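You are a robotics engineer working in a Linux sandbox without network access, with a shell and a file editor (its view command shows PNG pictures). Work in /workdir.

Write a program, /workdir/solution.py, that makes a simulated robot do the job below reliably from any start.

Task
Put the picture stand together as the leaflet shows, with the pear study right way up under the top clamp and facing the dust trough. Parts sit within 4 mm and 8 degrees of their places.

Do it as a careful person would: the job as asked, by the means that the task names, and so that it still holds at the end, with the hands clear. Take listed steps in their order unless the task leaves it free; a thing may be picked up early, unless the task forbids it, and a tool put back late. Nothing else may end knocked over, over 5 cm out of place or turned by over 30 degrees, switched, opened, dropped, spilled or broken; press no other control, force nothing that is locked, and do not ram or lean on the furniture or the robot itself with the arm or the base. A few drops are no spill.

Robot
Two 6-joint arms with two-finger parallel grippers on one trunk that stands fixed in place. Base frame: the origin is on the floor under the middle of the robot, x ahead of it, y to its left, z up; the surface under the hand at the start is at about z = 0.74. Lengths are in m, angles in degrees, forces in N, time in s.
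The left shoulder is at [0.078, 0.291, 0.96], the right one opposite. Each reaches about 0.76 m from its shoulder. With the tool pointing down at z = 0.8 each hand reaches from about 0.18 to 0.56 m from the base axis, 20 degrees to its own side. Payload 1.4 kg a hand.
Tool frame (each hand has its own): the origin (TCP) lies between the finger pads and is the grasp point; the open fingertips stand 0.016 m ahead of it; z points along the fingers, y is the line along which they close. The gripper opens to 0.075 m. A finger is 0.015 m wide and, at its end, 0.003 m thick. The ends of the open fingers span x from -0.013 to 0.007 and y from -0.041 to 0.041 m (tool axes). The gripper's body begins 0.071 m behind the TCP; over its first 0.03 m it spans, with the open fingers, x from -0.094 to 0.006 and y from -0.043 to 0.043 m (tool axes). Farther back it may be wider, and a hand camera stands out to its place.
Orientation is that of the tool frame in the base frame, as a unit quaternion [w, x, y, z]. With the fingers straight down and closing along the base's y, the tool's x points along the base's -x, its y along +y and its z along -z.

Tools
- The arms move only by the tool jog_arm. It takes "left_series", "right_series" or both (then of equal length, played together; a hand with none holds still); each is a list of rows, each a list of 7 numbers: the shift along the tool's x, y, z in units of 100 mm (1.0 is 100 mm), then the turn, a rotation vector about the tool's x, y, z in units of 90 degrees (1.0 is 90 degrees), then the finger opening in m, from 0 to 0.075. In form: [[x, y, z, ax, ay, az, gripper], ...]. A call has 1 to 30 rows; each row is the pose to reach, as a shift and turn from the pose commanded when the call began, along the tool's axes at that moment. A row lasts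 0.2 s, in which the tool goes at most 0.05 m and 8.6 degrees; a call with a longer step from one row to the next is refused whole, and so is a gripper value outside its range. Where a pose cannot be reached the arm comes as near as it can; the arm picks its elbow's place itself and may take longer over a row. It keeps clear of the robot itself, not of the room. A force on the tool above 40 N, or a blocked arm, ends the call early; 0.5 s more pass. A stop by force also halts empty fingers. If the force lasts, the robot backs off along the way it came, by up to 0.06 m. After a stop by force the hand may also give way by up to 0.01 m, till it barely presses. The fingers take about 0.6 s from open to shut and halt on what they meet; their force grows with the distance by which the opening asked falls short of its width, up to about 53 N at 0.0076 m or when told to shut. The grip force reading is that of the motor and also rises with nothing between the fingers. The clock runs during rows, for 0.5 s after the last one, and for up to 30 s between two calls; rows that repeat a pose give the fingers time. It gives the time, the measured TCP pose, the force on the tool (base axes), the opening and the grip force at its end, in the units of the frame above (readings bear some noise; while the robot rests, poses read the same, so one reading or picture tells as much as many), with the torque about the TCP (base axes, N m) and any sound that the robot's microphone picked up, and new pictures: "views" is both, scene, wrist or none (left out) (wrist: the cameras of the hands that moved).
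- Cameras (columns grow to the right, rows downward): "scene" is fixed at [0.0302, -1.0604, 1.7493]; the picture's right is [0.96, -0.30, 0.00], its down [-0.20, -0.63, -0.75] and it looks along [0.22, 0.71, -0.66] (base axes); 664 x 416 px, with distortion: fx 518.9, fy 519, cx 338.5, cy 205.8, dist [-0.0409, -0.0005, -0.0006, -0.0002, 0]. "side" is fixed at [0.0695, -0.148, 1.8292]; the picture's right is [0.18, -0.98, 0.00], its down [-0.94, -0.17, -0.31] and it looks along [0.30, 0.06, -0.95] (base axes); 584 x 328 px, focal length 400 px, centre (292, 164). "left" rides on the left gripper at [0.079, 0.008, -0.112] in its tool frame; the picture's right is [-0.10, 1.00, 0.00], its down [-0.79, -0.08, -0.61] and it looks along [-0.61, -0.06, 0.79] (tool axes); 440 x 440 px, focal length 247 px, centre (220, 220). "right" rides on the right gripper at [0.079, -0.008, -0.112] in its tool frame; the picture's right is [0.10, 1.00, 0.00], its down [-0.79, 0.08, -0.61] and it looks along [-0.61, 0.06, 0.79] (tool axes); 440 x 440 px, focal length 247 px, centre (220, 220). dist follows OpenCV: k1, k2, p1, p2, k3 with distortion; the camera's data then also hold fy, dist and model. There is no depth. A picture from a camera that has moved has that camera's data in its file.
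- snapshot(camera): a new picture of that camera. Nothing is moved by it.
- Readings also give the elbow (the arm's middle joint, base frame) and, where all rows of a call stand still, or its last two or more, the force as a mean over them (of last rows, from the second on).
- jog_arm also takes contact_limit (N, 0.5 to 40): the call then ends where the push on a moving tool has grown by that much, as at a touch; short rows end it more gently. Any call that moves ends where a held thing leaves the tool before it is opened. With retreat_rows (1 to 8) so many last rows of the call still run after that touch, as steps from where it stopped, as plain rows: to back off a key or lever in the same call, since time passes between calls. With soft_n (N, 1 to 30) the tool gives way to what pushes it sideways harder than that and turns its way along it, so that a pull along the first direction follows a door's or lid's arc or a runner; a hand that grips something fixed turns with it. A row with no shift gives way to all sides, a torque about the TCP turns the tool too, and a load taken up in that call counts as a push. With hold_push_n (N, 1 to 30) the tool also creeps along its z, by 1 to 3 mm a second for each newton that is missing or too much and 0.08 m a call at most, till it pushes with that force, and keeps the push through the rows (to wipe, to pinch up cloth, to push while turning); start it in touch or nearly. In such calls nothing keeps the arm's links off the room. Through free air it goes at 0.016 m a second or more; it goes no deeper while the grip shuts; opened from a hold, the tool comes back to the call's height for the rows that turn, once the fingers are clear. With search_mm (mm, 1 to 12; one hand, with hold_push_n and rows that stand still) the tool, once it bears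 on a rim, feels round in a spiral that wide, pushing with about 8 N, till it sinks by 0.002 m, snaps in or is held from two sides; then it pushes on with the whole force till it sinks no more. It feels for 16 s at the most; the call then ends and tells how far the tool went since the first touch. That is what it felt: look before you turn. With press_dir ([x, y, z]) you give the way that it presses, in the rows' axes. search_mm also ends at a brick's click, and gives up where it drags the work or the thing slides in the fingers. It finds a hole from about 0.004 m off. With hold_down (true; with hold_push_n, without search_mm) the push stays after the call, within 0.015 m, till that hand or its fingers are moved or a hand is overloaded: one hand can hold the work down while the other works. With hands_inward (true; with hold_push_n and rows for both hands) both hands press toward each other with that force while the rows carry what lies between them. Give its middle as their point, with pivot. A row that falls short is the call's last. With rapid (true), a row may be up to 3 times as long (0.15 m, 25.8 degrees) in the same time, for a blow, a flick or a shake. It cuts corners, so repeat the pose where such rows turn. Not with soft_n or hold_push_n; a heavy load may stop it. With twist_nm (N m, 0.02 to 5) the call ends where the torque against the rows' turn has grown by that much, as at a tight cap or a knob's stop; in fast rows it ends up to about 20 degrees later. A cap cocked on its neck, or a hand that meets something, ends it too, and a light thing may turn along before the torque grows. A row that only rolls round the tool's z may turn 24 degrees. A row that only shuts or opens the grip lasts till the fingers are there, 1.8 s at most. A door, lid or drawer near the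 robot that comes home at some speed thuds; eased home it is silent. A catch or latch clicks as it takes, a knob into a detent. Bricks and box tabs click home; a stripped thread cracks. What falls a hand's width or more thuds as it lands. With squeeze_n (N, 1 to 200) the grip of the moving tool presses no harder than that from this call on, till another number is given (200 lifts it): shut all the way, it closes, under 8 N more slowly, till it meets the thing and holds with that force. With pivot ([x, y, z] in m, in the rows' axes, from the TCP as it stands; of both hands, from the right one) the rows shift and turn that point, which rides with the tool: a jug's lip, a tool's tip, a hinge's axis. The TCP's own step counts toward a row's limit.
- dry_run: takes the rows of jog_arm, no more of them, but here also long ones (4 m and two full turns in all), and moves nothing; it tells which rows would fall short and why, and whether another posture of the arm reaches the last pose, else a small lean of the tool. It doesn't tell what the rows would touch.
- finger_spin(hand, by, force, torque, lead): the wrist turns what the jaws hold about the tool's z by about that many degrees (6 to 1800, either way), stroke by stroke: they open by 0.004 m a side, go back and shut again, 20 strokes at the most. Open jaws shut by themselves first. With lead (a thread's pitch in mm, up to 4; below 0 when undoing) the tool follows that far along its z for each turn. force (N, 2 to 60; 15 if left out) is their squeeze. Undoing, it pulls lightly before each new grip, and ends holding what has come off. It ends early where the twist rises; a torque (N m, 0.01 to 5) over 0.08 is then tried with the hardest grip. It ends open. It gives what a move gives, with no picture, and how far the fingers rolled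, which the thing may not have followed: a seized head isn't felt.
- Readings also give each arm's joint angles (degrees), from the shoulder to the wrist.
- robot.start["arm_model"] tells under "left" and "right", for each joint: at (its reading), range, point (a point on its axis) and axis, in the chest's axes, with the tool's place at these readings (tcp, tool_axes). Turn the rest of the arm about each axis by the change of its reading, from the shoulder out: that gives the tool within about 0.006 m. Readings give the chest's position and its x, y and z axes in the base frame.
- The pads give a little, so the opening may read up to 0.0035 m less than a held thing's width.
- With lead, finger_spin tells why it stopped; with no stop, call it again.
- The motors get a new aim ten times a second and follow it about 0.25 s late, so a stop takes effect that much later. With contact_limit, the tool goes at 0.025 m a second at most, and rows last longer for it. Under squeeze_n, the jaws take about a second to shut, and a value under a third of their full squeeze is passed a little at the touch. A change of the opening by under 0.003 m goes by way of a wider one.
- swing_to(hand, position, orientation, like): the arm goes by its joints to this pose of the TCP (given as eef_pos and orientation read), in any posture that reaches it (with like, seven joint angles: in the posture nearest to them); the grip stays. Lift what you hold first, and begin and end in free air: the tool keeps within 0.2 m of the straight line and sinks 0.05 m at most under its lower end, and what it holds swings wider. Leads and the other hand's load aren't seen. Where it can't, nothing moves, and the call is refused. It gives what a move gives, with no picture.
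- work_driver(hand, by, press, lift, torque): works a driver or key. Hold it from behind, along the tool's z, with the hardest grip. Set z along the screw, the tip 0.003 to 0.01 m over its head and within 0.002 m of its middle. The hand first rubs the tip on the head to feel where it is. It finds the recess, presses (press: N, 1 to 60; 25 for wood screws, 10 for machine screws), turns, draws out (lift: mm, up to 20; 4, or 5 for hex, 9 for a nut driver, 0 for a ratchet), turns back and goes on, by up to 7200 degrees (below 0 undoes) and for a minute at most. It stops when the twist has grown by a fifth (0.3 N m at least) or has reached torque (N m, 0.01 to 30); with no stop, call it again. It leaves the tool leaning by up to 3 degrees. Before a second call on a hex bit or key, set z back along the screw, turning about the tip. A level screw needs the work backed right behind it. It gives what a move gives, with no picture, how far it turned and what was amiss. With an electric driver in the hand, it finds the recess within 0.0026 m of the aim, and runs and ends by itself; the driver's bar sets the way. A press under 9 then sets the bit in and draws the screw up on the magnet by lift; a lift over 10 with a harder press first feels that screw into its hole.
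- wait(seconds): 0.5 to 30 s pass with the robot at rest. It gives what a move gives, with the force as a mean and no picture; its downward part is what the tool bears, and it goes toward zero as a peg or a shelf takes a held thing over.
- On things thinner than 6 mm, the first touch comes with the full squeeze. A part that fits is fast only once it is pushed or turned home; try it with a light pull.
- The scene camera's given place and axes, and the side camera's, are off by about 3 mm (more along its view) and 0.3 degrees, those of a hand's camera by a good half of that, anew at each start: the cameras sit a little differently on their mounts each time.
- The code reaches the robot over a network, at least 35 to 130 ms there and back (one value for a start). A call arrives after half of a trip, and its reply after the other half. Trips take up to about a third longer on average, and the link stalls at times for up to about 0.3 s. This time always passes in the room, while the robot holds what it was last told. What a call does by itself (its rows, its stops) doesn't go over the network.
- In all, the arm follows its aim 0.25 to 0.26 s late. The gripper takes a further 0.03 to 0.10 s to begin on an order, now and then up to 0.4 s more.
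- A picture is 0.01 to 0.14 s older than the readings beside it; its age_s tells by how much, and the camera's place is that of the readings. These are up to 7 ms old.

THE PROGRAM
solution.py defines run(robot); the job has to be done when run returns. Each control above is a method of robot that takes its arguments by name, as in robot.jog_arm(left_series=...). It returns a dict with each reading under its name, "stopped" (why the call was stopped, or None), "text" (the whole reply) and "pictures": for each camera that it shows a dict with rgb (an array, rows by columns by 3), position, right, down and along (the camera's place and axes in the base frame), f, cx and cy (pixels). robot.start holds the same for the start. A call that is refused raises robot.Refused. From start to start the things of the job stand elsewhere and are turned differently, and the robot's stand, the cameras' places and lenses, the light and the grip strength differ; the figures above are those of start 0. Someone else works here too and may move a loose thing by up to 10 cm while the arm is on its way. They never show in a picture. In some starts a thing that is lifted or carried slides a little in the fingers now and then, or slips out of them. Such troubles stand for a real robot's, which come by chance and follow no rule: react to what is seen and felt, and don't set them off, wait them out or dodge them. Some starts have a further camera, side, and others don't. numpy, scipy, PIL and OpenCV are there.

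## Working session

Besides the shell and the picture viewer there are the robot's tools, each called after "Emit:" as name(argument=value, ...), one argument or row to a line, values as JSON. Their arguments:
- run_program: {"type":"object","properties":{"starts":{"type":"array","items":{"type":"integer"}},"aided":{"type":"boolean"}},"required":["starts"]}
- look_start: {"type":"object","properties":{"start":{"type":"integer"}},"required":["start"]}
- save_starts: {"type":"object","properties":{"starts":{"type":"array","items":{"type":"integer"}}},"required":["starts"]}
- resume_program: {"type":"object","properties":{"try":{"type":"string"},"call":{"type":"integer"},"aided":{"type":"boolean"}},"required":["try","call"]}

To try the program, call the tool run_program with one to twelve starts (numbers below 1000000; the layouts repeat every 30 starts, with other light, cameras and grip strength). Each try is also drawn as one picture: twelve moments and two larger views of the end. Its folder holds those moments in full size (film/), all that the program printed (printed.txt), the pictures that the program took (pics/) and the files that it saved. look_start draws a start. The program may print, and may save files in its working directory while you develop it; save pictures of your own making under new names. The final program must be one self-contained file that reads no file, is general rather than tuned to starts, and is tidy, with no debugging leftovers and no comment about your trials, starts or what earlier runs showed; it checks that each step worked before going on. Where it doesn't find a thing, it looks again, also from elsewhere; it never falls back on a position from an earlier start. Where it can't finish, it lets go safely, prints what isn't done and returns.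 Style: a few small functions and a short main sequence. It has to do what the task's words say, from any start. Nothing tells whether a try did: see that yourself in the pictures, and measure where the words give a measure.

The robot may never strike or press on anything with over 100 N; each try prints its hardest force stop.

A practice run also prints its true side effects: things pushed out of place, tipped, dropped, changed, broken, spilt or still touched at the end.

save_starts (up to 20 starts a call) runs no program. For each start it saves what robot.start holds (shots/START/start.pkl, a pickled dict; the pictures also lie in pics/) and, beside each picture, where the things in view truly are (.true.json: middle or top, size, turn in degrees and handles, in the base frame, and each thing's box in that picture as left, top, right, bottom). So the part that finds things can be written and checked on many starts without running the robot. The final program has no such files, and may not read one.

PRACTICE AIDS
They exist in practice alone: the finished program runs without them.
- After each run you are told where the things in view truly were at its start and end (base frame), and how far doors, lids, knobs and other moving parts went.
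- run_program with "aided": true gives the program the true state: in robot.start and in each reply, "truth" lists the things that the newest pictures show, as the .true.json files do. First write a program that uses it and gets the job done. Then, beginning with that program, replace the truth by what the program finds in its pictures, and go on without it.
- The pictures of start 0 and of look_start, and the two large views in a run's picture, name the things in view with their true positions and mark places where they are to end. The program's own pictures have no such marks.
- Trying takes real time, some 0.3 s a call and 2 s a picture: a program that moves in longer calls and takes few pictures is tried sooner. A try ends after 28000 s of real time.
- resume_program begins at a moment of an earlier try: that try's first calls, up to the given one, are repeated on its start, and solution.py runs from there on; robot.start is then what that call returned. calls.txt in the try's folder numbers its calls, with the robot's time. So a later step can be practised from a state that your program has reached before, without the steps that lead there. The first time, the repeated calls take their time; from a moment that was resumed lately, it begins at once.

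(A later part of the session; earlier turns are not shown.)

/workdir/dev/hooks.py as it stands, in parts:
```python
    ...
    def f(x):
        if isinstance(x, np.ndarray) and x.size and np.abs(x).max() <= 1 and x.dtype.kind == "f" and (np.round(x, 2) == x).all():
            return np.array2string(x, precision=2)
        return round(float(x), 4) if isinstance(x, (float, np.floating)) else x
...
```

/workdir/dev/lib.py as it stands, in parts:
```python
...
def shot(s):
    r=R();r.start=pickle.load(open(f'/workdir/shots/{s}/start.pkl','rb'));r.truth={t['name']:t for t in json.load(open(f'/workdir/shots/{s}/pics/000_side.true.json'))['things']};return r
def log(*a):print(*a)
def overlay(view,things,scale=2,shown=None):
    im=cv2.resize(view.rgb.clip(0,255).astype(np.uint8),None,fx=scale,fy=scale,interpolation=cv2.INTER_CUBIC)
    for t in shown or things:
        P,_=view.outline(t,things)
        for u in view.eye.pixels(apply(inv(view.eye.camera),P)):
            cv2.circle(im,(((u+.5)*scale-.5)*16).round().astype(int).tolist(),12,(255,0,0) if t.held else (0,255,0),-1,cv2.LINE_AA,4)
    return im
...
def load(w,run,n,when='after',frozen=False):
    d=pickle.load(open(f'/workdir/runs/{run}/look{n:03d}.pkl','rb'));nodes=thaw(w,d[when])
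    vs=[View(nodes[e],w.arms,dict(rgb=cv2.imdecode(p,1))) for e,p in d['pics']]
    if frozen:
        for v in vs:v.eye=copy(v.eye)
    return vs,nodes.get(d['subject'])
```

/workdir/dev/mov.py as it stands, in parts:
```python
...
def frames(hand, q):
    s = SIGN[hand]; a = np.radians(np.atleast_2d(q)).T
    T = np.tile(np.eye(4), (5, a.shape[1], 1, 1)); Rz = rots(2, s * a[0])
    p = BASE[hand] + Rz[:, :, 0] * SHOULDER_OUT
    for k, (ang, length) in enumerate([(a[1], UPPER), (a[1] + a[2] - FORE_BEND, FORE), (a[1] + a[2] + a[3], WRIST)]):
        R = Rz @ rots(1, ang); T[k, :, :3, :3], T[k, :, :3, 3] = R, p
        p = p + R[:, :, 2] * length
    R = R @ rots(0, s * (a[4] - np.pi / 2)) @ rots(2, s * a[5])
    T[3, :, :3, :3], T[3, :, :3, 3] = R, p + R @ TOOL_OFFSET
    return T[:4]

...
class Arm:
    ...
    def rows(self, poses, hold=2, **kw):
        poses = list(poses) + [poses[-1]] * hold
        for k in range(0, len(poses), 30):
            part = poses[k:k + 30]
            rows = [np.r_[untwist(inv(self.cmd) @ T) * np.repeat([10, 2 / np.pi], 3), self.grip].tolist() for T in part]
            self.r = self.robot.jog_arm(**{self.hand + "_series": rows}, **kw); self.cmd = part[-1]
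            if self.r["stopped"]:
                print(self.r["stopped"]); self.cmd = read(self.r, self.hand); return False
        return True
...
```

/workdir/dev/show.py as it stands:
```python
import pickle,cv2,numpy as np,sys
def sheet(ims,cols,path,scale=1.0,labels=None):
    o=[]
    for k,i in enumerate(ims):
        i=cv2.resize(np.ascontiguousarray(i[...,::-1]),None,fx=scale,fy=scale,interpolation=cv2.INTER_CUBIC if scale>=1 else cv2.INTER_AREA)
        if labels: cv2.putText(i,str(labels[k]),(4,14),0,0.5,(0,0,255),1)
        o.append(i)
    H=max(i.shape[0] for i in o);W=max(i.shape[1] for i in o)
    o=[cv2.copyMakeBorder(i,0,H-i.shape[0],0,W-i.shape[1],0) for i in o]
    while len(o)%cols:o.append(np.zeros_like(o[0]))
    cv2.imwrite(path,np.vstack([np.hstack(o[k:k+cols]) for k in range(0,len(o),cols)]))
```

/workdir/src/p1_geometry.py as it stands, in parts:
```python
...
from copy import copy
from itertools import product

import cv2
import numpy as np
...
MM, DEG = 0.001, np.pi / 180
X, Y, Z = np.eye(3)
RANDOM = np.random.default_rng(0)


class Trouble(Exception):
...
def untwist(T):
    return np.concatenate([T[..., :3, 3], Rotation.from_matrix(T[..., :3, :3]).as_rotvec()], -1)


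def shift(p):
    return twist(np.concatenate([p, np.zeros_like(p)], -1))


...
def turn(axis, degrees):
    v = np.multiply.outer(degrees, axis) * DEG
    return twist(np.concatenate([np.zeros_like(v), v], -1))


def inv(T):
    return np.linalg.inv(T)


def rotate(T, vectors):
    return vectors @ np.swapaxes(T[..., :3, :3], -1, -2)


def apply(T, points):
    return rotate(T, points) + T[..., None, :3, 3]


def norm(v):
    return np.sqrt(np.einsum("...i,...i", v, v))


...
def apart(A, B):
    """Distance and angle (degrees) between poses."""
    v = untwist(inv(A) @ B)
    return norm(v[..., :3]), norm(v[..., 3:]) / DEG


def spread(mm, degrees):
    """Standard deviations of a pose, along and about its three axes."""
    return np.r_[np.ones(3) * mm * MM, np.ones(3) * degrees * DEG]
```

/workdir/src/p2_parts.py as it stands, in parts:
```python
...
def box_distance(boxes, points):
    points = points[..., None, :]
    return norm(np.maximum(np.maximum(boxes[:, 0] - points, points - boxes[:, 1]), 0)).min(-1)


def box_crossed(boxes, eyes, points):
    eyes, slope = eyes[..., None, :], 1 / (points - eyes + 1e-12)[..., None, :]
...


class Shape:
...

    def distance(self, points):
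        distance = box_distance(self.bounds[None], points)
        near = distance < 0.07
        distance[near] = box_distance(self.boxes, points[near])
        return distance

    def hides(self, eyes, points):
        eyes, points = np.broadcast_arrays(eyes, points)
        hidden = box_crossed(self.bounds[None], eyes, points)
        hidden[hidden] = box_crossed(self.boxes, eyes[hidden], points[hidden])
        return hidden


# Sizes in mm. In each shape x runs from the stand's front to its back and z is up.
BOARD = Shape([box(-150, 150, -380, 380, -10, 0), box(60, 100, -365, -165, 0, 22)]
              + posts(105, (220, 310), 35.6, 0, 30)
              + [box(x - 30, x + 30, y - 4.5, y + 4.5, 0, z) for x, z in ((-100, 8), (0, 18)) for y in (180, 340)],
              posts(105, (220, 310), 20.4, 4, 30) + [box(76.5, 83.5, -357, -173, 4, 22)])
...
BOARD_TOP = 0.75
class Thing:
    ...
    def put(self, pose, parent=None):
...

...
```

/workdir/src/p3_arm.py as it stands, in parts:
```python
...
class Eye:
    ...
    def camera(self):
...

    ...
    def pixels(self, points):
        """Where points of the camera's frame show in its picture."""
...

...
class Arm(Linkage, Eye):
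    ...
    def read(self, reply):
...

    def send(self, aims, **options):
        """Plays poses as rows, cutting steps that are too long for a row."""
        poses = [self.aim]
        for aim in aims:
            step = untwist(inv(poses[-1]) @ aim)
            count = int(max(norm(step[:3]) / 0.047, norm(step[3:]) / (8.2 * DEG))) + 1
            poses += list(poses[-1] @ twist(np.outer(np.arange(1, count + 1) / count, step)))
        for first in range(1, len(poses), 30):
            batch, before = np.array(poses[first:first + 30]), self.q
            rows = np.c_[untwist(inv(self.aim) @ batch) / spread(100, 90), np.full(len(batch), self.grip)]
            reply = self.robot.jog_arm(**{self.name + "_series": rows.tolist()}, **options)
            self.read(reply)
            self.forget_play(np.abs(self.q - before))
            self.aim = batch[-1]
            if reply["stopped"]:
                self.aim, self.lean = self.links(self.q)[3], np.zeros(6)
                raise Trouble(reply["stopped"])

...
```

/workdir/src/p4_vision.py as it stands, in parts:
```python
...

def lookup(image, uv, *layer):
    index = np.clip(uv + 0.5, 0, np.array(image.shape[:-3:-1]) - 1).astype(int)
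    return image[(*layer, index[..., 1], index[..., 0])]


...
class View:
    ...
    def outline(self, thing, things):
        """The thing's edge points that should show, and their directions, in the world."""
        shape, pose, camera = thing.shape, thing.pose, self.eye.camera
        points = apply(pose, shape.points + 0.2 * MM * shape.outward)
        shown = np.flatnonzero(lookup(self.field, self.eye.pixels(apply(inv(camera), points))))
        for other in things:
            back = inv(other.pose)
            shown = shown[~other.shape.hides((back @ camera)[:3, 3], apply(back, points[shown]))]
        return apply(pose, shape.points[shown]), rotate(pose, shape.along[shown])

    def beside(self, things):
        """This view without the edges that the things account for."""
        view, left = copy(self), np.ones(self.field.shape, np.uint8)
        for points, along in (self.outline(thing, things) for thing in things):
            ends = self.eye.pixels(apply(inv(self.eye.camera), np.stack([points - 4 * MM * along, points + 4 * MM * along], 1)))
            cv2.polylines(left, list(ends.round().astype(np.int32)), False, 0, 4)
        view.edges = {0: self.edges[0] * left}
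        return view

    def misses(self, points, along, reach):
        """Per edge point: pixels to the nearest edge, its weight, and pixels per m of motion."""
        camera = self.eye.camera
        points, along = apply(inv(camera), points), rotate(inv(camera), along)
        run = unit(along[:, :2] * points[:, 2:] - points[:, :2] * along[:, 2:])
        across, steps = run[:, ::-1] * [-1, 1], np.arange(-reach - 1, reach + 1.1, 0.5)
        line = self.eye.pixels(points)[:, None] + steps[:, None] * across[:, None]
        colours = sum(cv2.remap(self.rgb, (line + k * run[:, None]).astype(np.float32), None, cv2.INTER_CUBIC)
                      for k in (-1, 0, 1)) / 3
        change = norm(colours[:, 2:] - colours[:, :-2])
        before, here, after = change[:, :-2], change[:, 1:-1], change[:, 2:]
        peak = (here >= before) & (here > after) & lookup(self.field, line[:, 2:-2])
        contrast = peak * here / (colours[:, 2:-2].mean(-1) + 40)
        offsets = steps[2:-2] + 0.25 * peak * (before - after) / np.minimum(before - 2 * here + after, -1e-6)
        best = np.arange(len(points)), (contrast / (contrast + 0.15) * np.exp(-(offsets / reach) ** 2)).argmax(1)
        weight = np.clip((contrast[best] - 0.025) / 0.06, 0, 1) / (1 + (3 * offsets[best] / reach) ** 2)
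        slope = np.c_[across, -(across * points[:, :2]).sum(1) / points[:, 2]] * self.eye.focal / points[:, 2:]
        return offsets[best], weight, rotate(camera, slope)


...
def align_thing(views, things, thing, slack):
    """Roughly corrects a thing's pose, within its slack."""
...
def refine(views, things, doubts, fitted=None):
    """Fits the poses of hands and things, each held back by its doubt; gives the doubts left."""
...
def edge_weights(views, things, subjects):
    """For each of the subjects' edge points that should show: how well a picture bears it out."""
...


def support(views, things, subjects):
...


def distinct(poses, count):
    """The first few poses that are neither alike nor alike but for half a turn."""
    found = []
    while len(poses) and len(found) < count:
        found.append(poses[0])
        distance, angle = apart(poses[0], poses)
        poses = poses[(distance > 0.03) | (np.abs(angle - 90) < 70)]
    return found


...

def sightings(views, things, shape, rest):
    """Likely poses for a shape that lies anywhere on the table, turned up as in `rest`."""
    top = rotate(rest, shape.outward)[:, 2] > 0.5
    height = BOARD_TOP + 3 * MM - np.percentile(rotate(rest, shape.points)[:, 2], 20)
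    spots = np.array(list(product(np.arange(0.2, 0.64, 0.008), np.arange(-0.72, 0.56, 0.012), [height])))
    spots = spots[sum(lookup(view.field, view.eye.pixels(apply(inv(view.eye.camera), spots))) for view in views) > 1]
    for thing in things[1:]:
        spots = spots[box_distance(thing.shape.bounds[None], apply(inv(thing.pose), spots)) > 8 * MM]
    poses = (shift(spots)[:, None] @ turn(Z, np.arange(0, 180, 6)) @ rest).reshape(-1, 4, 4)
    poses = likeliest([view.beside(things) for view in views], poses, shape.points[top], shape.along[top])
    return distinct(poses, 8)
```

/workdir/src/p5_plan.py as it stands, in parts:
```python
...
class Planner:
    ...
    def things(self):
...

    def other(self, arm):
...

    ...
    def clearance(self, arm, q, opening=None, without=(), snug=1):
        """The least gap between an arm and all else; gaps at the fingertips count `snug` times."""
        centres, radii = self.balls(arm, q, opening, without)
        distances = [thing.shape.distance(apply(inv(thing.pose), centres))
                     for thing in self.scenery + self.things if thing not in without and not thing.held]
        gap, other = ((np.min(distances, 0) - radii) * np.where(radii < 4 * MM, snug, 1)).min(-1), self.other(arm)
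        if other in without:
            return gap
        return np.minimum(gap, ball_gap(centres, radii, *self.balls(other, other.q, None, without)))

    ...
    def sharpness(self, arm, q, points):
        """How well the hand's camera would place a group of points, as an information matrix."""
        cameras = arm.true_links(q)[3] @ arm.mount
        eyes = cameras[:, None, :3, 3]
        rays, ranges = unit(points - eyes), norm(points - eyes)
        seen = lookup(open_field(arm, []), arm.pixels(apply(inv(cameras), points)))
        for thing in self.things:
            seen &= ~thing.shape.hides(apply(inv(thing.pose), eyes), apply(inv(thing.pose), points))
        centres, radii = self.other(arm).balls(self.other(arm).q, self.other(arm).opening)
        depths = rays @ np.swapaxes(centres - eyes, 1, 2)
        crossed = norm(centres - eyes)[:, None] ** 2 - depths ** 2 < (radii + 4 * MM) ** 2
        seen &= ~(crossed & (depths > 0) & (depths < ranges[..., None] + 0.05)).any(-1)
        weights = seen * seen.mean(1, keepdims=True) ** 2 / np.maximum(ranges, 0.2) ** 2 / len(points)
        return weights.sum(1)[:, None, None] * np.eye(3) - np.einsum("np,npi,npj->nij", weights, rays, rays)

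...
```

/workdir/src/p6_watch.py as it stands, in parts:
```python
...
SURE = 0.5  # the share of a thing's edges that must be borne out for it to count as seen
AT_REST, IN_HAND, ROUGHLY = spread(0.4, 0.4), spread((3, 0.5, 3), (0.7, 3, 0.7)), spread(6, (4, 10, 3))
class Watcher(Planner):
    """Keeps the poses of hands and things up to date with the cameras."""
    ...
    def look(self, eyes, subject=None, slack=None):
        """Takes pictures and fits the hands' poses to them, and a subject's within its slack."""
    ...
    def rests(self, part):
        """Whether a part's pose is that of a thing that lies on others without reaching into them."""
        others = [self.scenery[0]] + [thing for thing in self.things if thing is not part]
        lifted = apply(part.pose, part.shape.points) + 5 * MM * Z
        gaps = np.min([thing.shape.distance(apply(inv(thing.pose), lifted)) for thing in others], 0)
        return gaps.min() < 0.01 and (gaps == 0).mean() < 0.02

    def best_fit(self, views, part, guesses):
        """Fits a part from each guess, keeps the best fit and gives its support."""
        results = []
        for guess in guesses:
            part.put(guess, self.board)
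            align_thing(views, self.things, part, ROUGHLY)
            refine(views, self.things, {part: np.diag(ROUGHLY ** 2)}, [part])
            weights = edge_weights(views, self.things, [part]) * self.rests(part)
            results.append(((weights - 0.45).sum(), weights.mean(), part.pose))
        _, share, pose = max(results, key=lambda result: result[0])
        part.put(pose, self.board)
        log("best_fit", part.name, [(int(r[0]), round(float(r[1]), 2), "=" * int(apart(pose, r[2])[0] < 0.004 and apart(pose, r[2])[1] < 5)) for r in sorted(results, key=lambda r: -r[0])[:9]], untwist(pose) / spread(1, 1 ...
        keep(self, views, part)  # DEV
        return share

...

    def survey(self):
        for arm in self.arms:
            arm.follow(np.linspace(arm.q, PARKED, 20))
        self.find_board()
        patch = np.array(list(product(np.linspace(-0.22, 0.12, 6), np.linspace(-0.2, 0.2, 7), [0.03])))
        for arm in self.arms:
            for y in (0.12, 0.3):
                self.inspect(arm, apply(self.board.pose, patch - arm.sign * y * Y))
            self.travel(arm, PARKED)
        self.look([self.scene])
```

View /workdir/pics/a.png

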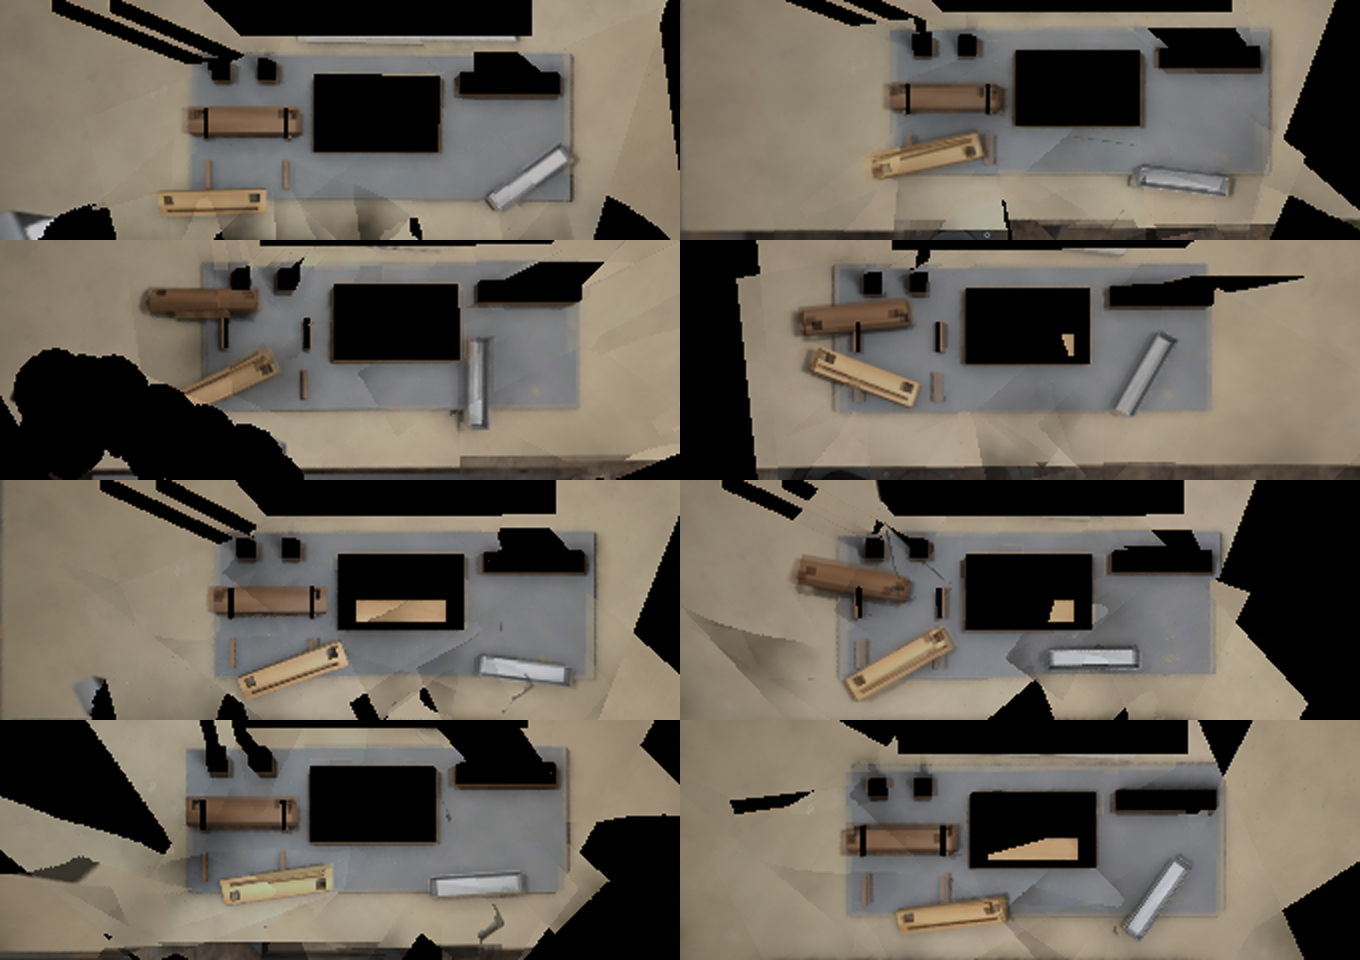

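```bash
cd /workdir && python3 - <<'E'
p='src/p6_watch.py';s=open(p).read()
a=s.index('    def best_fit(');b=s.index('    def survey(')
s=s[:a]+'''    def fit_from(self, views, part, guess):
        """How much of a part's outline, and what share of it, shows when it is fitted from a guess."""
        part.put(guess, self.board)
        align_thing(views, self.things, part, ROUGHLY)
        refine(views, self.things, {part: np.diag(ROUGHLY ** 2)}, [part])
        weights, pose = edge_weights(views, self.things, [part]) * self.rests(part), part.pose
        part.local = None
        return (weights - 0.45).sum(), weights.mean(), part, pose

    def identify(self, views, parts, guesses):
        """Places the one of the parts that fits the pictures best; tells whether any does."""
        fits = [self.fit_from(views, part, guess @ flip) for part in parts for guess in guesses for flip in turn(Z, [0, 180])]
        for *_, pose in sorted(fits, key=first)[-2:]:
            fits += [self.fit_from(views, part, pose @ turn(Z, flip) @ turn(Y, roll))
                     for part, flip, roll in product(parts, (0, 180), (-15, 0, 15))]
        _, share, part, pose = max(fits, key=first)
        log("identify", part.name, [(f[2].name[-5:], int(f[0]), round(float(f[1]), 2)) for f in [max(fits, key=first)] + [f for f in sorted(fits, key=first)[::-1] if f[2] is not part or apart(f[3], pose)[0] > .01 or 10 < apart(f[3], pose)[1] < 190 - 20 * (len(part.seats) > 1)][:2]])  # DEV
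        if share > SURE:
            part.put(pose, self.board)
        return share > SURE

'''+s[b:]
open(p,'w').write(s)
p='src/p1_geometry.py';s=open(p).read()
s=s.replace('from itertools import product\n','from itertools import product\nfrom operator import itemgetter\n').replace('RANDOM = np.random.default_rng(0)\n','RANDOM = np.random.default_rng(0)\nfirst = itemgetter(0)\n')
open(p,'w').write(s)
p='src/p3_arm.py';s=open(p).read()
s=s.replace('for first in range(1, len(poses), 30):','for k in range(1, len(poses), 30):').replace('poses[first:first + 30]','poses[k:k + 30]')
open(p,'w').write(s)
p='src/p4_vision.py';s=open(p).read()
s=s.replace('poses = poses[(distance > 0.03) | (np.abs(angle - 90) < 70)]','poses = poses[(distance > 0.06) | (np.abs(angle - 90) < 70)]').replace('return distinct(poses, 8)','return distinct(poses, 5)')
open(p,'w').write(s)
E
cat > dev/t15.py <<'E'
exec(open('dev/lib.py').read())
for run in sys.argv[1:]:
    run=os.path.basename(run)
    if not os.path.exists(f'runs/{run}/look005.pkl'):continue
    s=int(run.split('start')[1]);r=shot(s%30);w=Watcher(r);V=[]
    for n in range(1,6):V+=load(w,run,n,frozen=True)[0]
    B=w.board.pose@inv(shift(np.r_[r.truth['picture stand work board']['centre'][:2],.75]))
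    print('==',run);t=time.time()
    while (missing:=[p for p in w.parts if p.local is None]) and w.identify(V,missing,sightings(V,w.things,missing[0].shape,np.eye(4))):pass
    o=''
    for k,n in((2,'grooved ledge'),(5,'top clamp'),(3,'dust trough')):
        p=w.parts[k]
        if p.local is None:o+=' | MISSING';continue
        T=inv(B)@p.pose;c=apply(T,p.shape.bounds.mean(0)[None])[0];tr=r.truth[n]
        o+=' | %s yaw %.0f tilt %.0f/%d'%(((c-tr['centre'])/MM).round(),(np.degrees(np.arctan2(-T[0,1],T[1,1]))-90-tr['yaw']+180)%360-180,np.degrees(np.arccos(T[2,2])),tr['tilt'])
    print(o,round(time.time()-t))
E
./py dev/t15.py runs/012_*
```

```text
== 012_start0
identify top clamp [('clamp', 296, 0.85), ('ledge', 215, 0.8), ('clamp', 205, 0.73)]
identify dust trough [('rough', 117, 0.67), ('rough', 85, 0.6), ('rough', 85, 0.59)]
identify ledge [('ledge', -76, 0.0), ('ledge', -90, 0.0), ('ledge', -93, 0.0)]
 | MISSING | [ 1.  0. -1.] yaw -0 tilt 0/0 | [ 0. -1. -3.] yaw -180 tilt 1/0 19
== 012_start13
identify ledge [('ledge', 390, 0.81), ('clamp', 310, 0.81), ('clamp', 310, 0.81)]
identify top clamp [('clamp', 311, 0.81), ('clamp', 190, 0.67), ('clamp', 190, 0.67)]
identify dust trough [('rough', 185, 0.69), ('rough', -395, 0.0), ('rough', -397, 0.0)]
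 | [-0.  1.  1.] yaw -0 tilt 4/3 | [-0.  0.  0.] yaw -0 tilt 0/0 | [ 1.  0. -0.] yaw -180 tilt 12/13 23
== 012_start23
identify dust trough [('rough', 299, 0.71), ('rough', 65, 0.52), ('rough', 52, 0.51)]
identify ledge [('ledge', 224, 0.76), ('clamp', 213, 0.82), ('clamp', 213, 0.82)]
identify top clamp [('clamp', 214, 0.82), ('clamp', 120, 0.66), ('clamp', -253, 0.0)]
 | [-0. -0.  0.] yaw 0 tilt 10/9 | [-1. -0.  1.] yaw -0 tilt 25/25 | [-1.  1. -0.] yaw -179 tilt 1/0 22
== 012_start3
identify ledge [('ledge', 326, 0.77), ('rough', 291, 0.76), ('clamp', 273, 0.87)]
identify dust trough [('rough', 306, 0.75), ('clamp', 273, 0.87), ('clamp', 272, 0.87)]
identify top clamp [('clamp', 273, 0.87), ('clamp', 151, 0.68), ('clamp', 151, 0.68)]
 | [ 0.  0. -0.] yaw 0 tilt 4/4 | [ 1. -0. -1.] yaw 0 tilt 9/9 | [ 0.  0. -2.] yaw 0 tilt 0/0 20
== 012_start4
identify ledge [('ledge', 233, 0.77), ('rough', 171, 0.68), ('rough', 170, 0.68)]
identify top clamp [('clamp', 231, 0.89), ('rough', 172, 0.68), ('rough', 171, 0.68)]
identify dust trough [('rough', 171, 0.68), ('rough', 135, 0.6), ('rough', 134, 0.6)]
 | [ 1. -0. -4.] yaw -0 tilt 12/13 | [ 0.  0. -0.] yaw 0 tilt 1/0 | [-0. -0. -3.] yaw 180 tilt 1/0 17
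== 012_start5
identify ledge [('ledge', 368, 0.75), ('clamp', 274, 0.89), ('clamp', 274, 0.89)]
identify top clamp [('clamp', 274, 0.89), ('clamp', 191, 0.76), ('clamp', 191, 0.76)]
identify dust trough [('rough', -123, 0.0), ('rough', -204, 0.0), ('rough', -204, 0.0)]
 | [ 0.  0. -1.] yaw -0 tilt 3/3 | [ 1. -0. -0.] yaw -0 tilt 8/8 | MISSING 18
== 012_start6
identify top clamp [('clamp', 247, 0.87), ('clamp', 171, 0.75), ('clamp', 171, 0.75)]
identify ledge [('ledge', -115, 0.3), ('ledge', -119, 0.29), ('ledge', -122, 0.29)]
 | MISSING | [ 1.  0. -1.] yaw -0 tilt 0/0 | MISSING 15
== 012_start9
identify ledge [('ledge', 334, 0.77), ('clamp', 270, 0.83), ('clamp', 270, 0.83)]
identify dust trough [('rough', 280, 0.73), ('clamp', 271, 0.83), ('clamp', 270, 0.83)]
identify top clamp [('clamp', 270, 0.83), ('clamp', 196, 0.73), ('clamp', 196, 0.73)]
 | [ 1.  0. -0.] yaw -0 tilt 20/19 | [-0.  0.  0.] yaw 0 tilt 0/0 | [-0. -0. -1.] yaw 180 tilt 0/0 22
```

```bash
cd /workdir && cat > dev/t19.py <<'E'
exec(open('dev/lib.py').read())
ims=[]
for s in (5,6):
    for n in range(1,6):ims.append(cv2.resize(cv2.imread(f'runs/012_start{s}/look{n:03d}.jpg')[...,::-1],(380,380),interpolation=cv2.INTER_AREA))
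sheet(ims,5,'pics/a.png',1)
E
./py dev/t19.py; for s in 0 5 6; do cat runs/012_start$s/printed.txt | grep -E "orient|board" | cut -c1-150; done
```

```text
[4 11s] board [0.81 0.81 0.53 0.28 0.28 0.29] [ 410.1 -155.5  750.0   -0.0    0.0   -0.0]
[4 11s] orient scene [0.85] [ 0.1  0.7 -1.2  0.0 -0.0  0.0]
[8 24s] orient left [0.70] [-1.0  2.3  6.6  1.9  0.3  3.4]
[11 27s] orient left [0.68 0.68 0.68 0.68] [-3.2  0.8 -1.2 -0.4  0.2  0.1]
[17 47s] orient right [0.72] [-11.4  15.6  -1.9   2.4  -1.9   5.8]
[21 62s] orient right [0.76] [9.9 8.1 1.2 1.3 1.2 0.4]
[24 69s] orient scene [0.84] [-0.3 -0.1  0.1 -0.0  0.0  0.0]
[4 11s] board [0.77 0.77 0.49 0.34 0.38 0.40] [ 413.4 -100.5  750.0    0.0   -0.0    0.0]
[4 11s] orient scene [0.79] [ 0.6 -6.2  0.0 -0.3 -0.0  0.1]
[7 17s] orient left [0.76] [-3.0 -3.9  0.6 -0.8 -1.2 -0.6]
[10 22s] orient left [0.71] [ 3.2 -3.5 -0.7  0.5  0.3  0.2]
[15 36s] orient right [0.87] [ 3.7  3.8 -4.0  0.9  1.4  2.9]
[18 40s] orient right [0.81] [-3.2 -5.2 -1.2 -0.3  0.2 -0.1]
[22 50s] orient scene [0.79] [-1.1 -0.3 -0.4 -0.0  0.0 -0.0]
[4 11s] board [0.31 0.76 0.31 0.31 0.52 0.31] [ 468.0 -148.6  750.0   -0.0    0.0    0.2]
[4 11s] orient scene [0.85] [ 3.1 -0.9  7.5 -0.2 -0.1 -0.0]
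[7 18s] orient left [0.76] [-3.7 -6.1 -8.4 -0.0  1.1  0.6]
[10 23s] orient left [0.67 0.66 0.66 0.67] [ 3.8 -1.5  1.9 -0.7  0.8  0.2]
[15 40s] orient right [0.73] [-12.8   6.0  -9.3   1.4  -2.6   8.2]
[19 52s] orient right [0.71] [ 5.8 11.7  9.4  2.2  0.3  0.6]
[22 58s] orient scene [0.87] [ 2.4 -0.6  0.7 -0.0 -0.1  0.1]
```

View /workdir/pics/a.png

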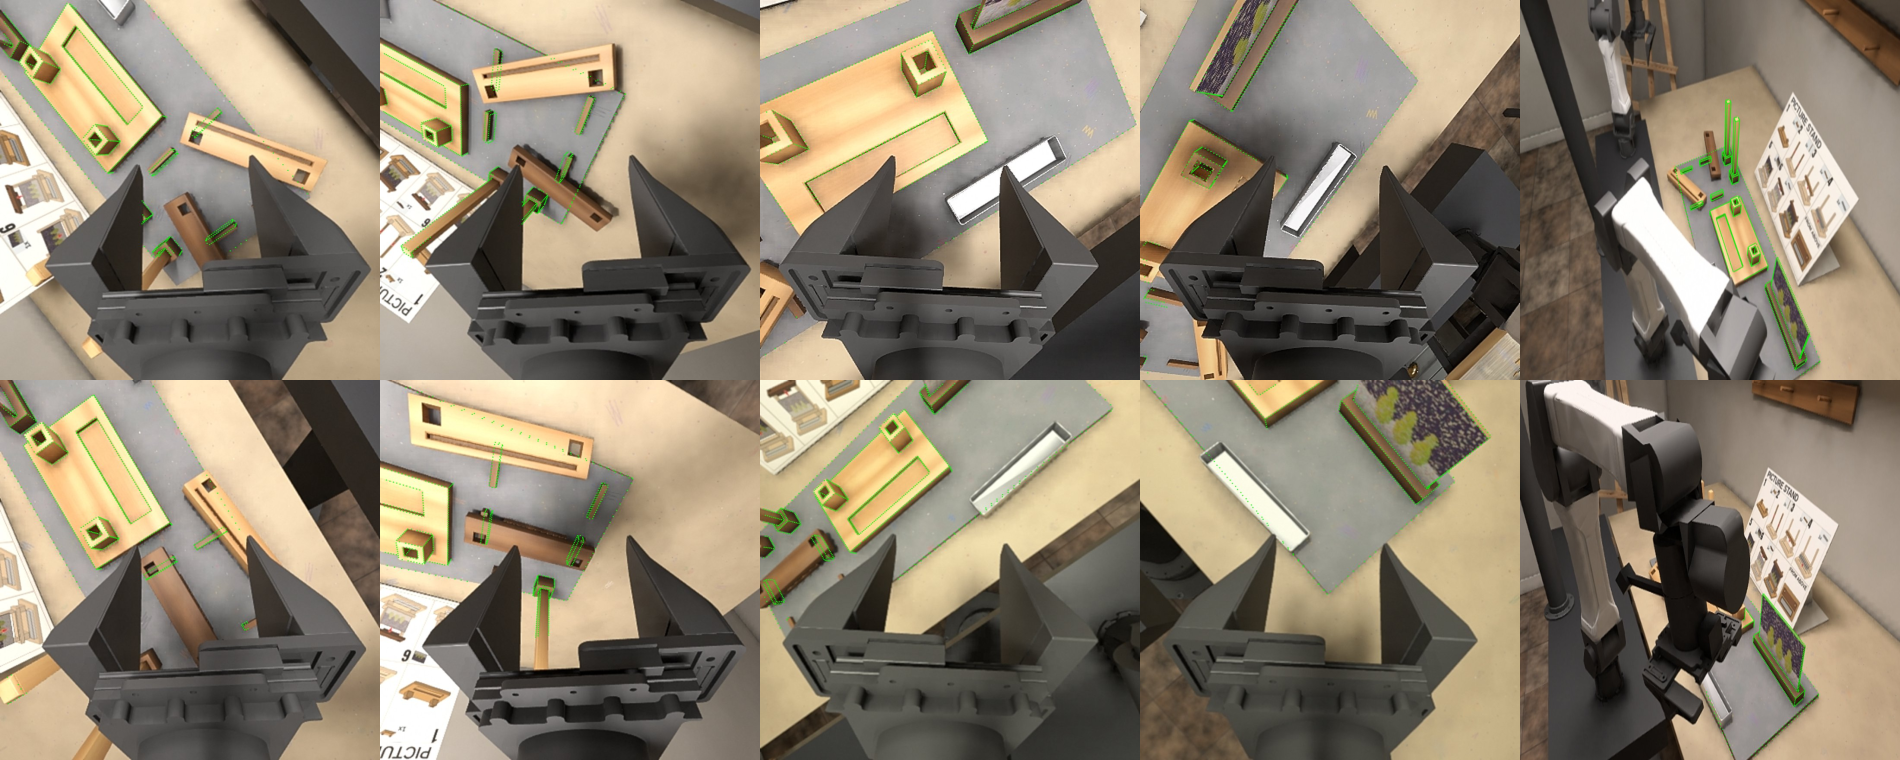

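```bash
cd /workdir && cat > dev/t20.py <<'E'
exec(open('dev/lib.py').read())
SPOTS=np.stack(np.meshgrid(np.arange(.2,.64,.004),np.arange(-.76,.6,.004),[.765],indexing='ij'),-1)[:,:,0]
def oddness(v,things):
    eye=v.eye.camera[:3,3];uv=v.eye.pixels(apply(inv(v.eye.camera),SPOTS));seen=lookup(v.field,uv)
    ground=eye+(SPOTS-eye)*(eye[2]-BOARD_TOP-MM)/(eye[2]-SPOTS[...,2:])
    for t in things:seen&=~t.shape.hides(apply(inv(t.pose),eye),apply(inv(t.pose),ground))
    c=np.log(cv2.remap(v.rgb,uv.astype(np.float32),None,cv2.INTER_LINEAR)+10);c=c-.85*c.mean(-1,keepdims=True)
    on=box_distance(BOARD.bounds[None],apply(inv(things[0].pose),ground))==0
    odd=np.min([norm(c-np.median(c[seen&m],0)) for m in (on,~on)],0)
    return seen*(np.clip(odd/.1,0,1)-.5),seen
ims=[]
for run in sys.argv[1:]:
    run=os.path.basename(run)
    if not os.path.exists(f'runs/{run}/look005.pkl'):continue
    s=int(run.split('start')[1]);r=shot(s%30);w=Watcher(r);V=[]
    for n in range(1,6):V+=load(w,run,n,frozen=True)[0]
    O=[oddness(v,w.things+w.scenery) for v in V];S=sum(o[0] for o in O)/(sum(o[1] for o in O)+.5)
    ims.append(np.dstack([((S+.5)*255).astype(np.uint8)[::-1,::-1]]*3))
sheet(ims,2,'pics/a.png',1.6)
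E
./py dev/t20.py runs/012_*
```

```text
(no output)
```

View /workdir/pics/a.png

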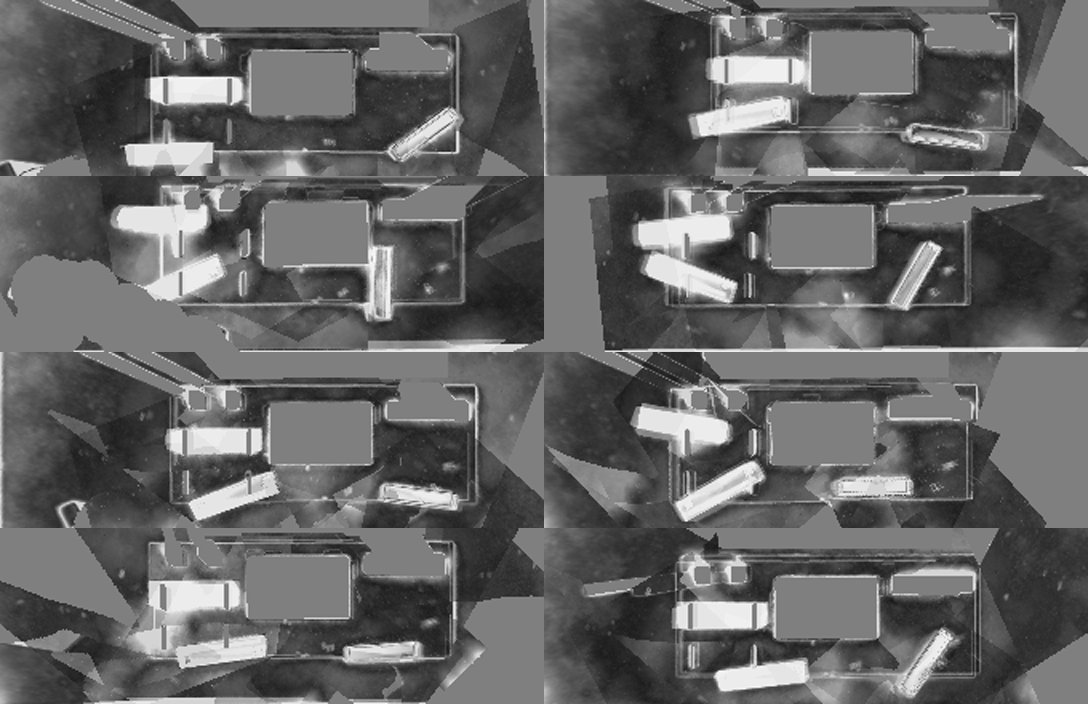

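```bash
cd /workdir && python3 - <<'E'
p='src/p4_vision.py';s=open(p).read()
a=s.index('    def beside(');b=s.index('    def misses(')
s=s[:a]+'''    def oddness(self, things):
        """Which spots over the table show, and how unlike the bare board or table they look."""
        eye, uv = self.eye.camera[:3, 3], self.eye.pixels(apply(inv(self.eye.camera), SPOTS))
        ground, seen = eye + (SPOTS - eye) * (eye[2] - BOARD_TOP - MM) / (eye[2] - SPOTS[..., 2:]), lookup(self.field, uv)
        for thing in things:
            seen &= ~thing.hides(eye, ground)
        tints = np.log(cv2.remap(self.rgb, uv.astype(np.float32), None, cv2.INTER_LINEAR) + 10)
        tints -= 0.8 * tints.mean(-1, keepdims=True)
        on_board = things[0].distance(ground) < 2 * MM
        for area in (seen & on_board, seen & ~on_board):
            tints[area] -= np.median(tints[area], 0) if area.any() else 0
        return np.array([seen, seen * (np.clip(norm(tints) / 0.1, 0, 1) - 0.5)])

'''+s[b:]
a=s.index('def sightings(')
s=s[:a]+'''def sightings(views, things, shape, rest):
    """Likely poses for a shape that lies anywhere on the table, turned up as in `rest`."""
    seen, odd = sum(view.oddness(things) for view in views)
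    rest, half = rest @ shift(-shape.bounds.mean(0)), np.ptp(rotate(rest, shape.corners), axis=0) / 2
    yaws, around, merits = turn(Z, np.arange(0, 180, 4)), SPOTS[:71, :71] - SPOTS[35, 35], []
    for yaw in yaws:
        beyond = (np.abs(rotate(inv(yaw), around)) - half)[..., :2].max(-1)
        inside, rim = beyond < 0, (beyond > 4 * MM) & (beyond < 0.02)
        merits.append(cv2.filter2D(odd / (seen + 0.5), -1, inside / inside.sum() - 0.7 * rim / rim.sum()))
    yaw, row, column = np.unravel_index(np.argsort(-np.array(merits), None)[:20000], np.shape(merits))
    return distinct(shift(SPOTS[row, column] + (half[2] - 0.012) * Z) @ yaws[yaw] @ rest, 4)
'''
s=s.replace('''def lookup(image''','''SPOTS = np.stack(np.meshgrid(np.arange(0.2, 0.64, 4 * MM), np.arange(-0.76, 0.6, 4 * MM), BOARD_TOP + 0.015,
                             indexing="ij"), -1)[:, :,  0]


def lookup(image''').replace('[:, :,  0]','[:, :, 0]')
s=s.replace('''            back = inv(other.pose)
            shown = shown[~other.shape.hides((back @ camera)[:3, 3], apply(back, points[shown]))]''','''            shown = shown[~other.hides(camera[:3, 3], points[shown])]''')
open(p,'w').write(s)
p='src/p2_parts.py';s=open(p).read()
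s=s.replace('''
    def distance(self, points):
        distance = box_distance(self.bounds[None], points)
        near = distance < 0.07
        distance[near] = box_distance(self.boxes, points[near])
        return distance

    def hides(self, eyes, points):
        eyes, points = np.broadcast_arrays(eyes, points)
        hidden = box_crossed(self.bounds[None], eyes, points)
        hidden[hidden] = box_crossed(self.boxes, eyes[hidden], points[hidden])
        return hidden
''','')
s=s.rstrip('\n')+'''

    def distance(self, points):
        points = apply(inv(self.pose), points)
        distance = box_distance(self.shape.bounds[None], points)
        near = distance < 0.07
        distance[near] = box_distance(self.shape.boxes, points[near])
        return distance

    def hides(self, eyes, points):
        eyes, points = np.broadcast_arrays(apply(inv(self.pose), eyes), apply(inv(self.pose), points))
        hidden = box_crossed(self.shape.bounds[None], eyes, points)
        hidden[hidden] = box_crossed(self.shape.boxes, eyes[hidden], points[hidden])
        return hidden
'''
open(p,'w').write(s)
p='src/p5_plan.py';s=open(p).read()
s=s.replace('''        distances = [thing.shape.distance(apply(inv(thing.pose), centres))
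                     for thing in self.scenery + self.things if thing not in without and not thing.held]''','''        distances = [thing.distance(centres) for thing in self.scenery + self.things if thing not in without and not thing.held]''')
s=s.replace('thing.shape.hides(apply(inv(thing.pose), eyes), apply(inv(thing.pose), points))','thing.hides(eyes, points)')
open(p,'w').write(s)
p='src/p6_watch.py';s=open(p).read()
s=s.replace('thing.shape.distance(apply(inv(thing.pose), lifted))','thing.distance(lifted)')
open(p,'w').write(s)
E
sed -i 's/sightings(V,w.things,/sightings(V,w.things+w.scenery,/' dev/t15.py; ./py dev/t15.py runs/012_* | grep -v identify
```

```text
Traceback (most recent call last):
  File "/workdir/dev/t15.py", line 5, in <module>
    s=int(run.split('start')[1]);r=shot(s%30);w=Watcher(r);V=[]
                                                ~~~~~~~^^^
  File "/workdir/src/p6_watch.py", line 12, in __init__
    super().__init__(robot)
    ~~~~~~~~~~~~~~~~^^^^^^^
  File "/workdir/src/p5_plan.py", line 62, in __init__
    self.parts = stand_parts()
                 ~~~~~~~~~~~^^
  File "/workdir/src/p5_plan.py", line 37, in stand_parts
    uprights = [Part(f"{side} upright", UPRIGHT, (30, y, 52), 36, [(0, 0, -30)], dict(x=heights, y=heights), 4)
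                ~~~~^^^^^^^^^^^^^^^^^^^^^^^^^^^^^^^^^^^^^^^^^^^^^^^^^^^^^^^^^^^^^^^^^^^^^^^^^^^^^^^^^^^^^^^^^^^
  File "/workdir/src/p5_plan.py", line 24, in __init__
    self.grasps = grasps[(shape.distance(apply(grasps, balls[..., :3])) - balls[..., 3]).min(-1) > 4 * MM]
                          ^^^^^^^^^^^^^^
AttributeError: 'Shape' object has no attribute 'distance'
```

```bash
cd /workdir && sed -i 's/(shape.distance(apply(grasps, balls\[..., :3\])) - /(box_distance(shape.boxes, apply(grasps, balls[..., :3])) - /' src/p5_plan.py; ./py dev/t15.py runs/012_* | grep -v identify
```

```text
== 012_start0
 | MISSING | [ 1.  0. -1.] yaw -0 tilt 0/0 | [ 0. -1. -3.] yaw 0 tilt 1/0 13
== 012_start13
 | [-0.  1.  0.] yaw -0 tilt 4/3 | [-0.  0.  1.] yaw -0 tilt 0/0 | [ 0.  0. -0.] yaw -180 tilt 12/13 17
== 012_start23
 | [-0. -0.  0.] yaw 0 tilt 10/9 | [-1. -0.  1.] yaw -0 tilt 25/25 | [-1.  1. -0.] yaw -180 tilt 0/0 15
== 012_start3
 | [ 0.  0. -1.] yaw 0 tilt 4/4 | [ 1. -0. -1.] yaw 0 tilt 9/9 | [ 0.  0. -2.] yaw 0 tilt 0/0 17
== 012_start4
 | [ 1. -0. -4.] yaw -0 tilt 13/13 | [ 0.  0. -0.] yaw 0 tilt 1/0 | [-1. -2. -4.] yaw 180 tilt 1/0 16
== 012_start5
 | [-0.  0. -1.] yaw -0 tilt 3/3 | [ 1. -0. -0.] yaw -0 tilt 8/8 | [-0.  0. -1.] yaw 180 tilt 2/0 14
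== 012_start6
 | [-1. -0. -1.] yaw -1 tilt 18/22 | [ 1.  0. -1.] yaw -0 tilt 0/0 | MISSING 12
== 012_start9
 | [ 1.  0. -0.] yaw -0 tilt 21/19 | [-0.  0.  0.] yaw 0 tilt 0/0 | [ 0. -0. -1.] yaw -0 tilt 1/0 16
```

```bash
cd /workdir && cat > dev/t16.py <<'E'
exec(open('dev/lib.py').read())
ims=[]
for run,k,n in(('012_start0',2,'grooved ledge'),('012_start6',3,'dust trough')):
    s=int(run.split('start')[1]);r=shot(s%30);w=Watcher(r);V=[]
    for i in range(1,6):V+=load(w,run,i,frozen=True)[0]
    B=w.board.pose@inv(shift(np.r_[r.truth['picture stand work board']['centre'][:2],.75]))
    p=w.parts[k];T=B@shift(np.array(r.truth[n]['centre']))@turn(Z,r.truth[n]['yaw']+90)
    G=sightings(V,w.things+w.scenery,p.shape,np.eye(4))
    print([(untwist(inv(T)@g)/spread(1,1)).round() for g in G])
    g=min(G,key=lambda g:apart(g,T)[0])
    for g in(g,g,g@turn(Z,180),T@turn(Y,-r.truth[n]['tilt'])):
        f=w.fit_from(V,p,g);p.put(f[3],w.board);print(f[:2],(untwist(inv(T)@f[3])/spread(1,1)).round(),[round(support([v],w.things,[p]),2) for v in V])
    for v in V:
        P,_=v.outline(p,w.things)
        if len(P)>50:
            c=v.eye.pixels(apply(inv(v.eye.camera),P)).mean(0)*3;ims.append(cv2.getRectSubPix(overlay(v,w.things,3,[p]),(600,450),tuple(c)))
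sheet(ims,3,'pics/a.png',1)
E
./py dev/t16.py
```

```text
[array([-1.,  2.,  5.,  0., -0., -1.]), array([162., -60.,   5.,   0.,  -0.,  -1.]), array([  36., -638.,    5.,    0.,   -0.,   31.]), array([-46., 423.,   5.,   0.,  -0.,  -1.])]
(np.float64(-253.35000000000005), np.float64(0.0)) [-1.  0. -6.  2. -2.  0.] [np.float64(0.77), np.float64(0.6), np.float64(0.1), np.float64(0.0), np.float64(0.0)]
(np.float64(-253.35000000000005), np.float64(0.0)) [-2. -0. -6.  2. -0.  1.] [np.float64(0.76), np.float64(0.62), np.float64(0.05), np.float64(0.0), np.float64(0.0)]
(np.float64(-292.5000000000001), np.float64(0.0)) [   9.   -1.   -3.  -32.   -1. -177.] [np.float64(0.57), np.float64(0.52), np.float64(0.02), np.float64(0.0), np.float64(0.0)]
(np.float64(-285.75000000000006), np.float64(0.0)) [-2.  3. -9.  1.  0.  0.] [np.float64(0.77), np.float64(0.68), np.float64(0.06), np.float64(0.0), np.float64(0.0)]
[array([  6.,  -0.,   3.,   0.,   0., 180.]), array([ -26., -375.,    3.,   -0.,   -0., -176.]), array([  92., -524.,    3.,    0.,    0.,  176.]), array([  1., -60.,   3.,   0.,   0., 180.])]
(np.float64(-308.7000000000001), np.float64(0.0)) [ -0.   2.  -9.  -3.  -8. 178.] [np.float64(0.02), np.float64(0.0), np.float64(0.6), np.float64(0.57), np.float64(0.61)]
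(np.float64(-325.3500000000001), np.float64(0.0)) [ -1.   2.  -9.   6.  -8. 177.] [np.float64(0.0), np.float64(0.0), np.float64(0.54), np.float64(0.58), np.float64(0.42)]
(np.float64(-309.6000000000001), np.float64(0.0)) [-1.  2. -9.  5. -1. -2.] [np.float64(0.02), np.float64(0.0), np.float64(0.6), np.float64(0.58), np.float64(0.62)]
(np.float64(-309.6000000000001), np.float64(0.0)) [-1.  2. -9.  5. -1. -2.] [np.float64(0.02), np.float64(0.0), np.float64(0.6), np.float64(0.6), np.float64(0.61)]
```

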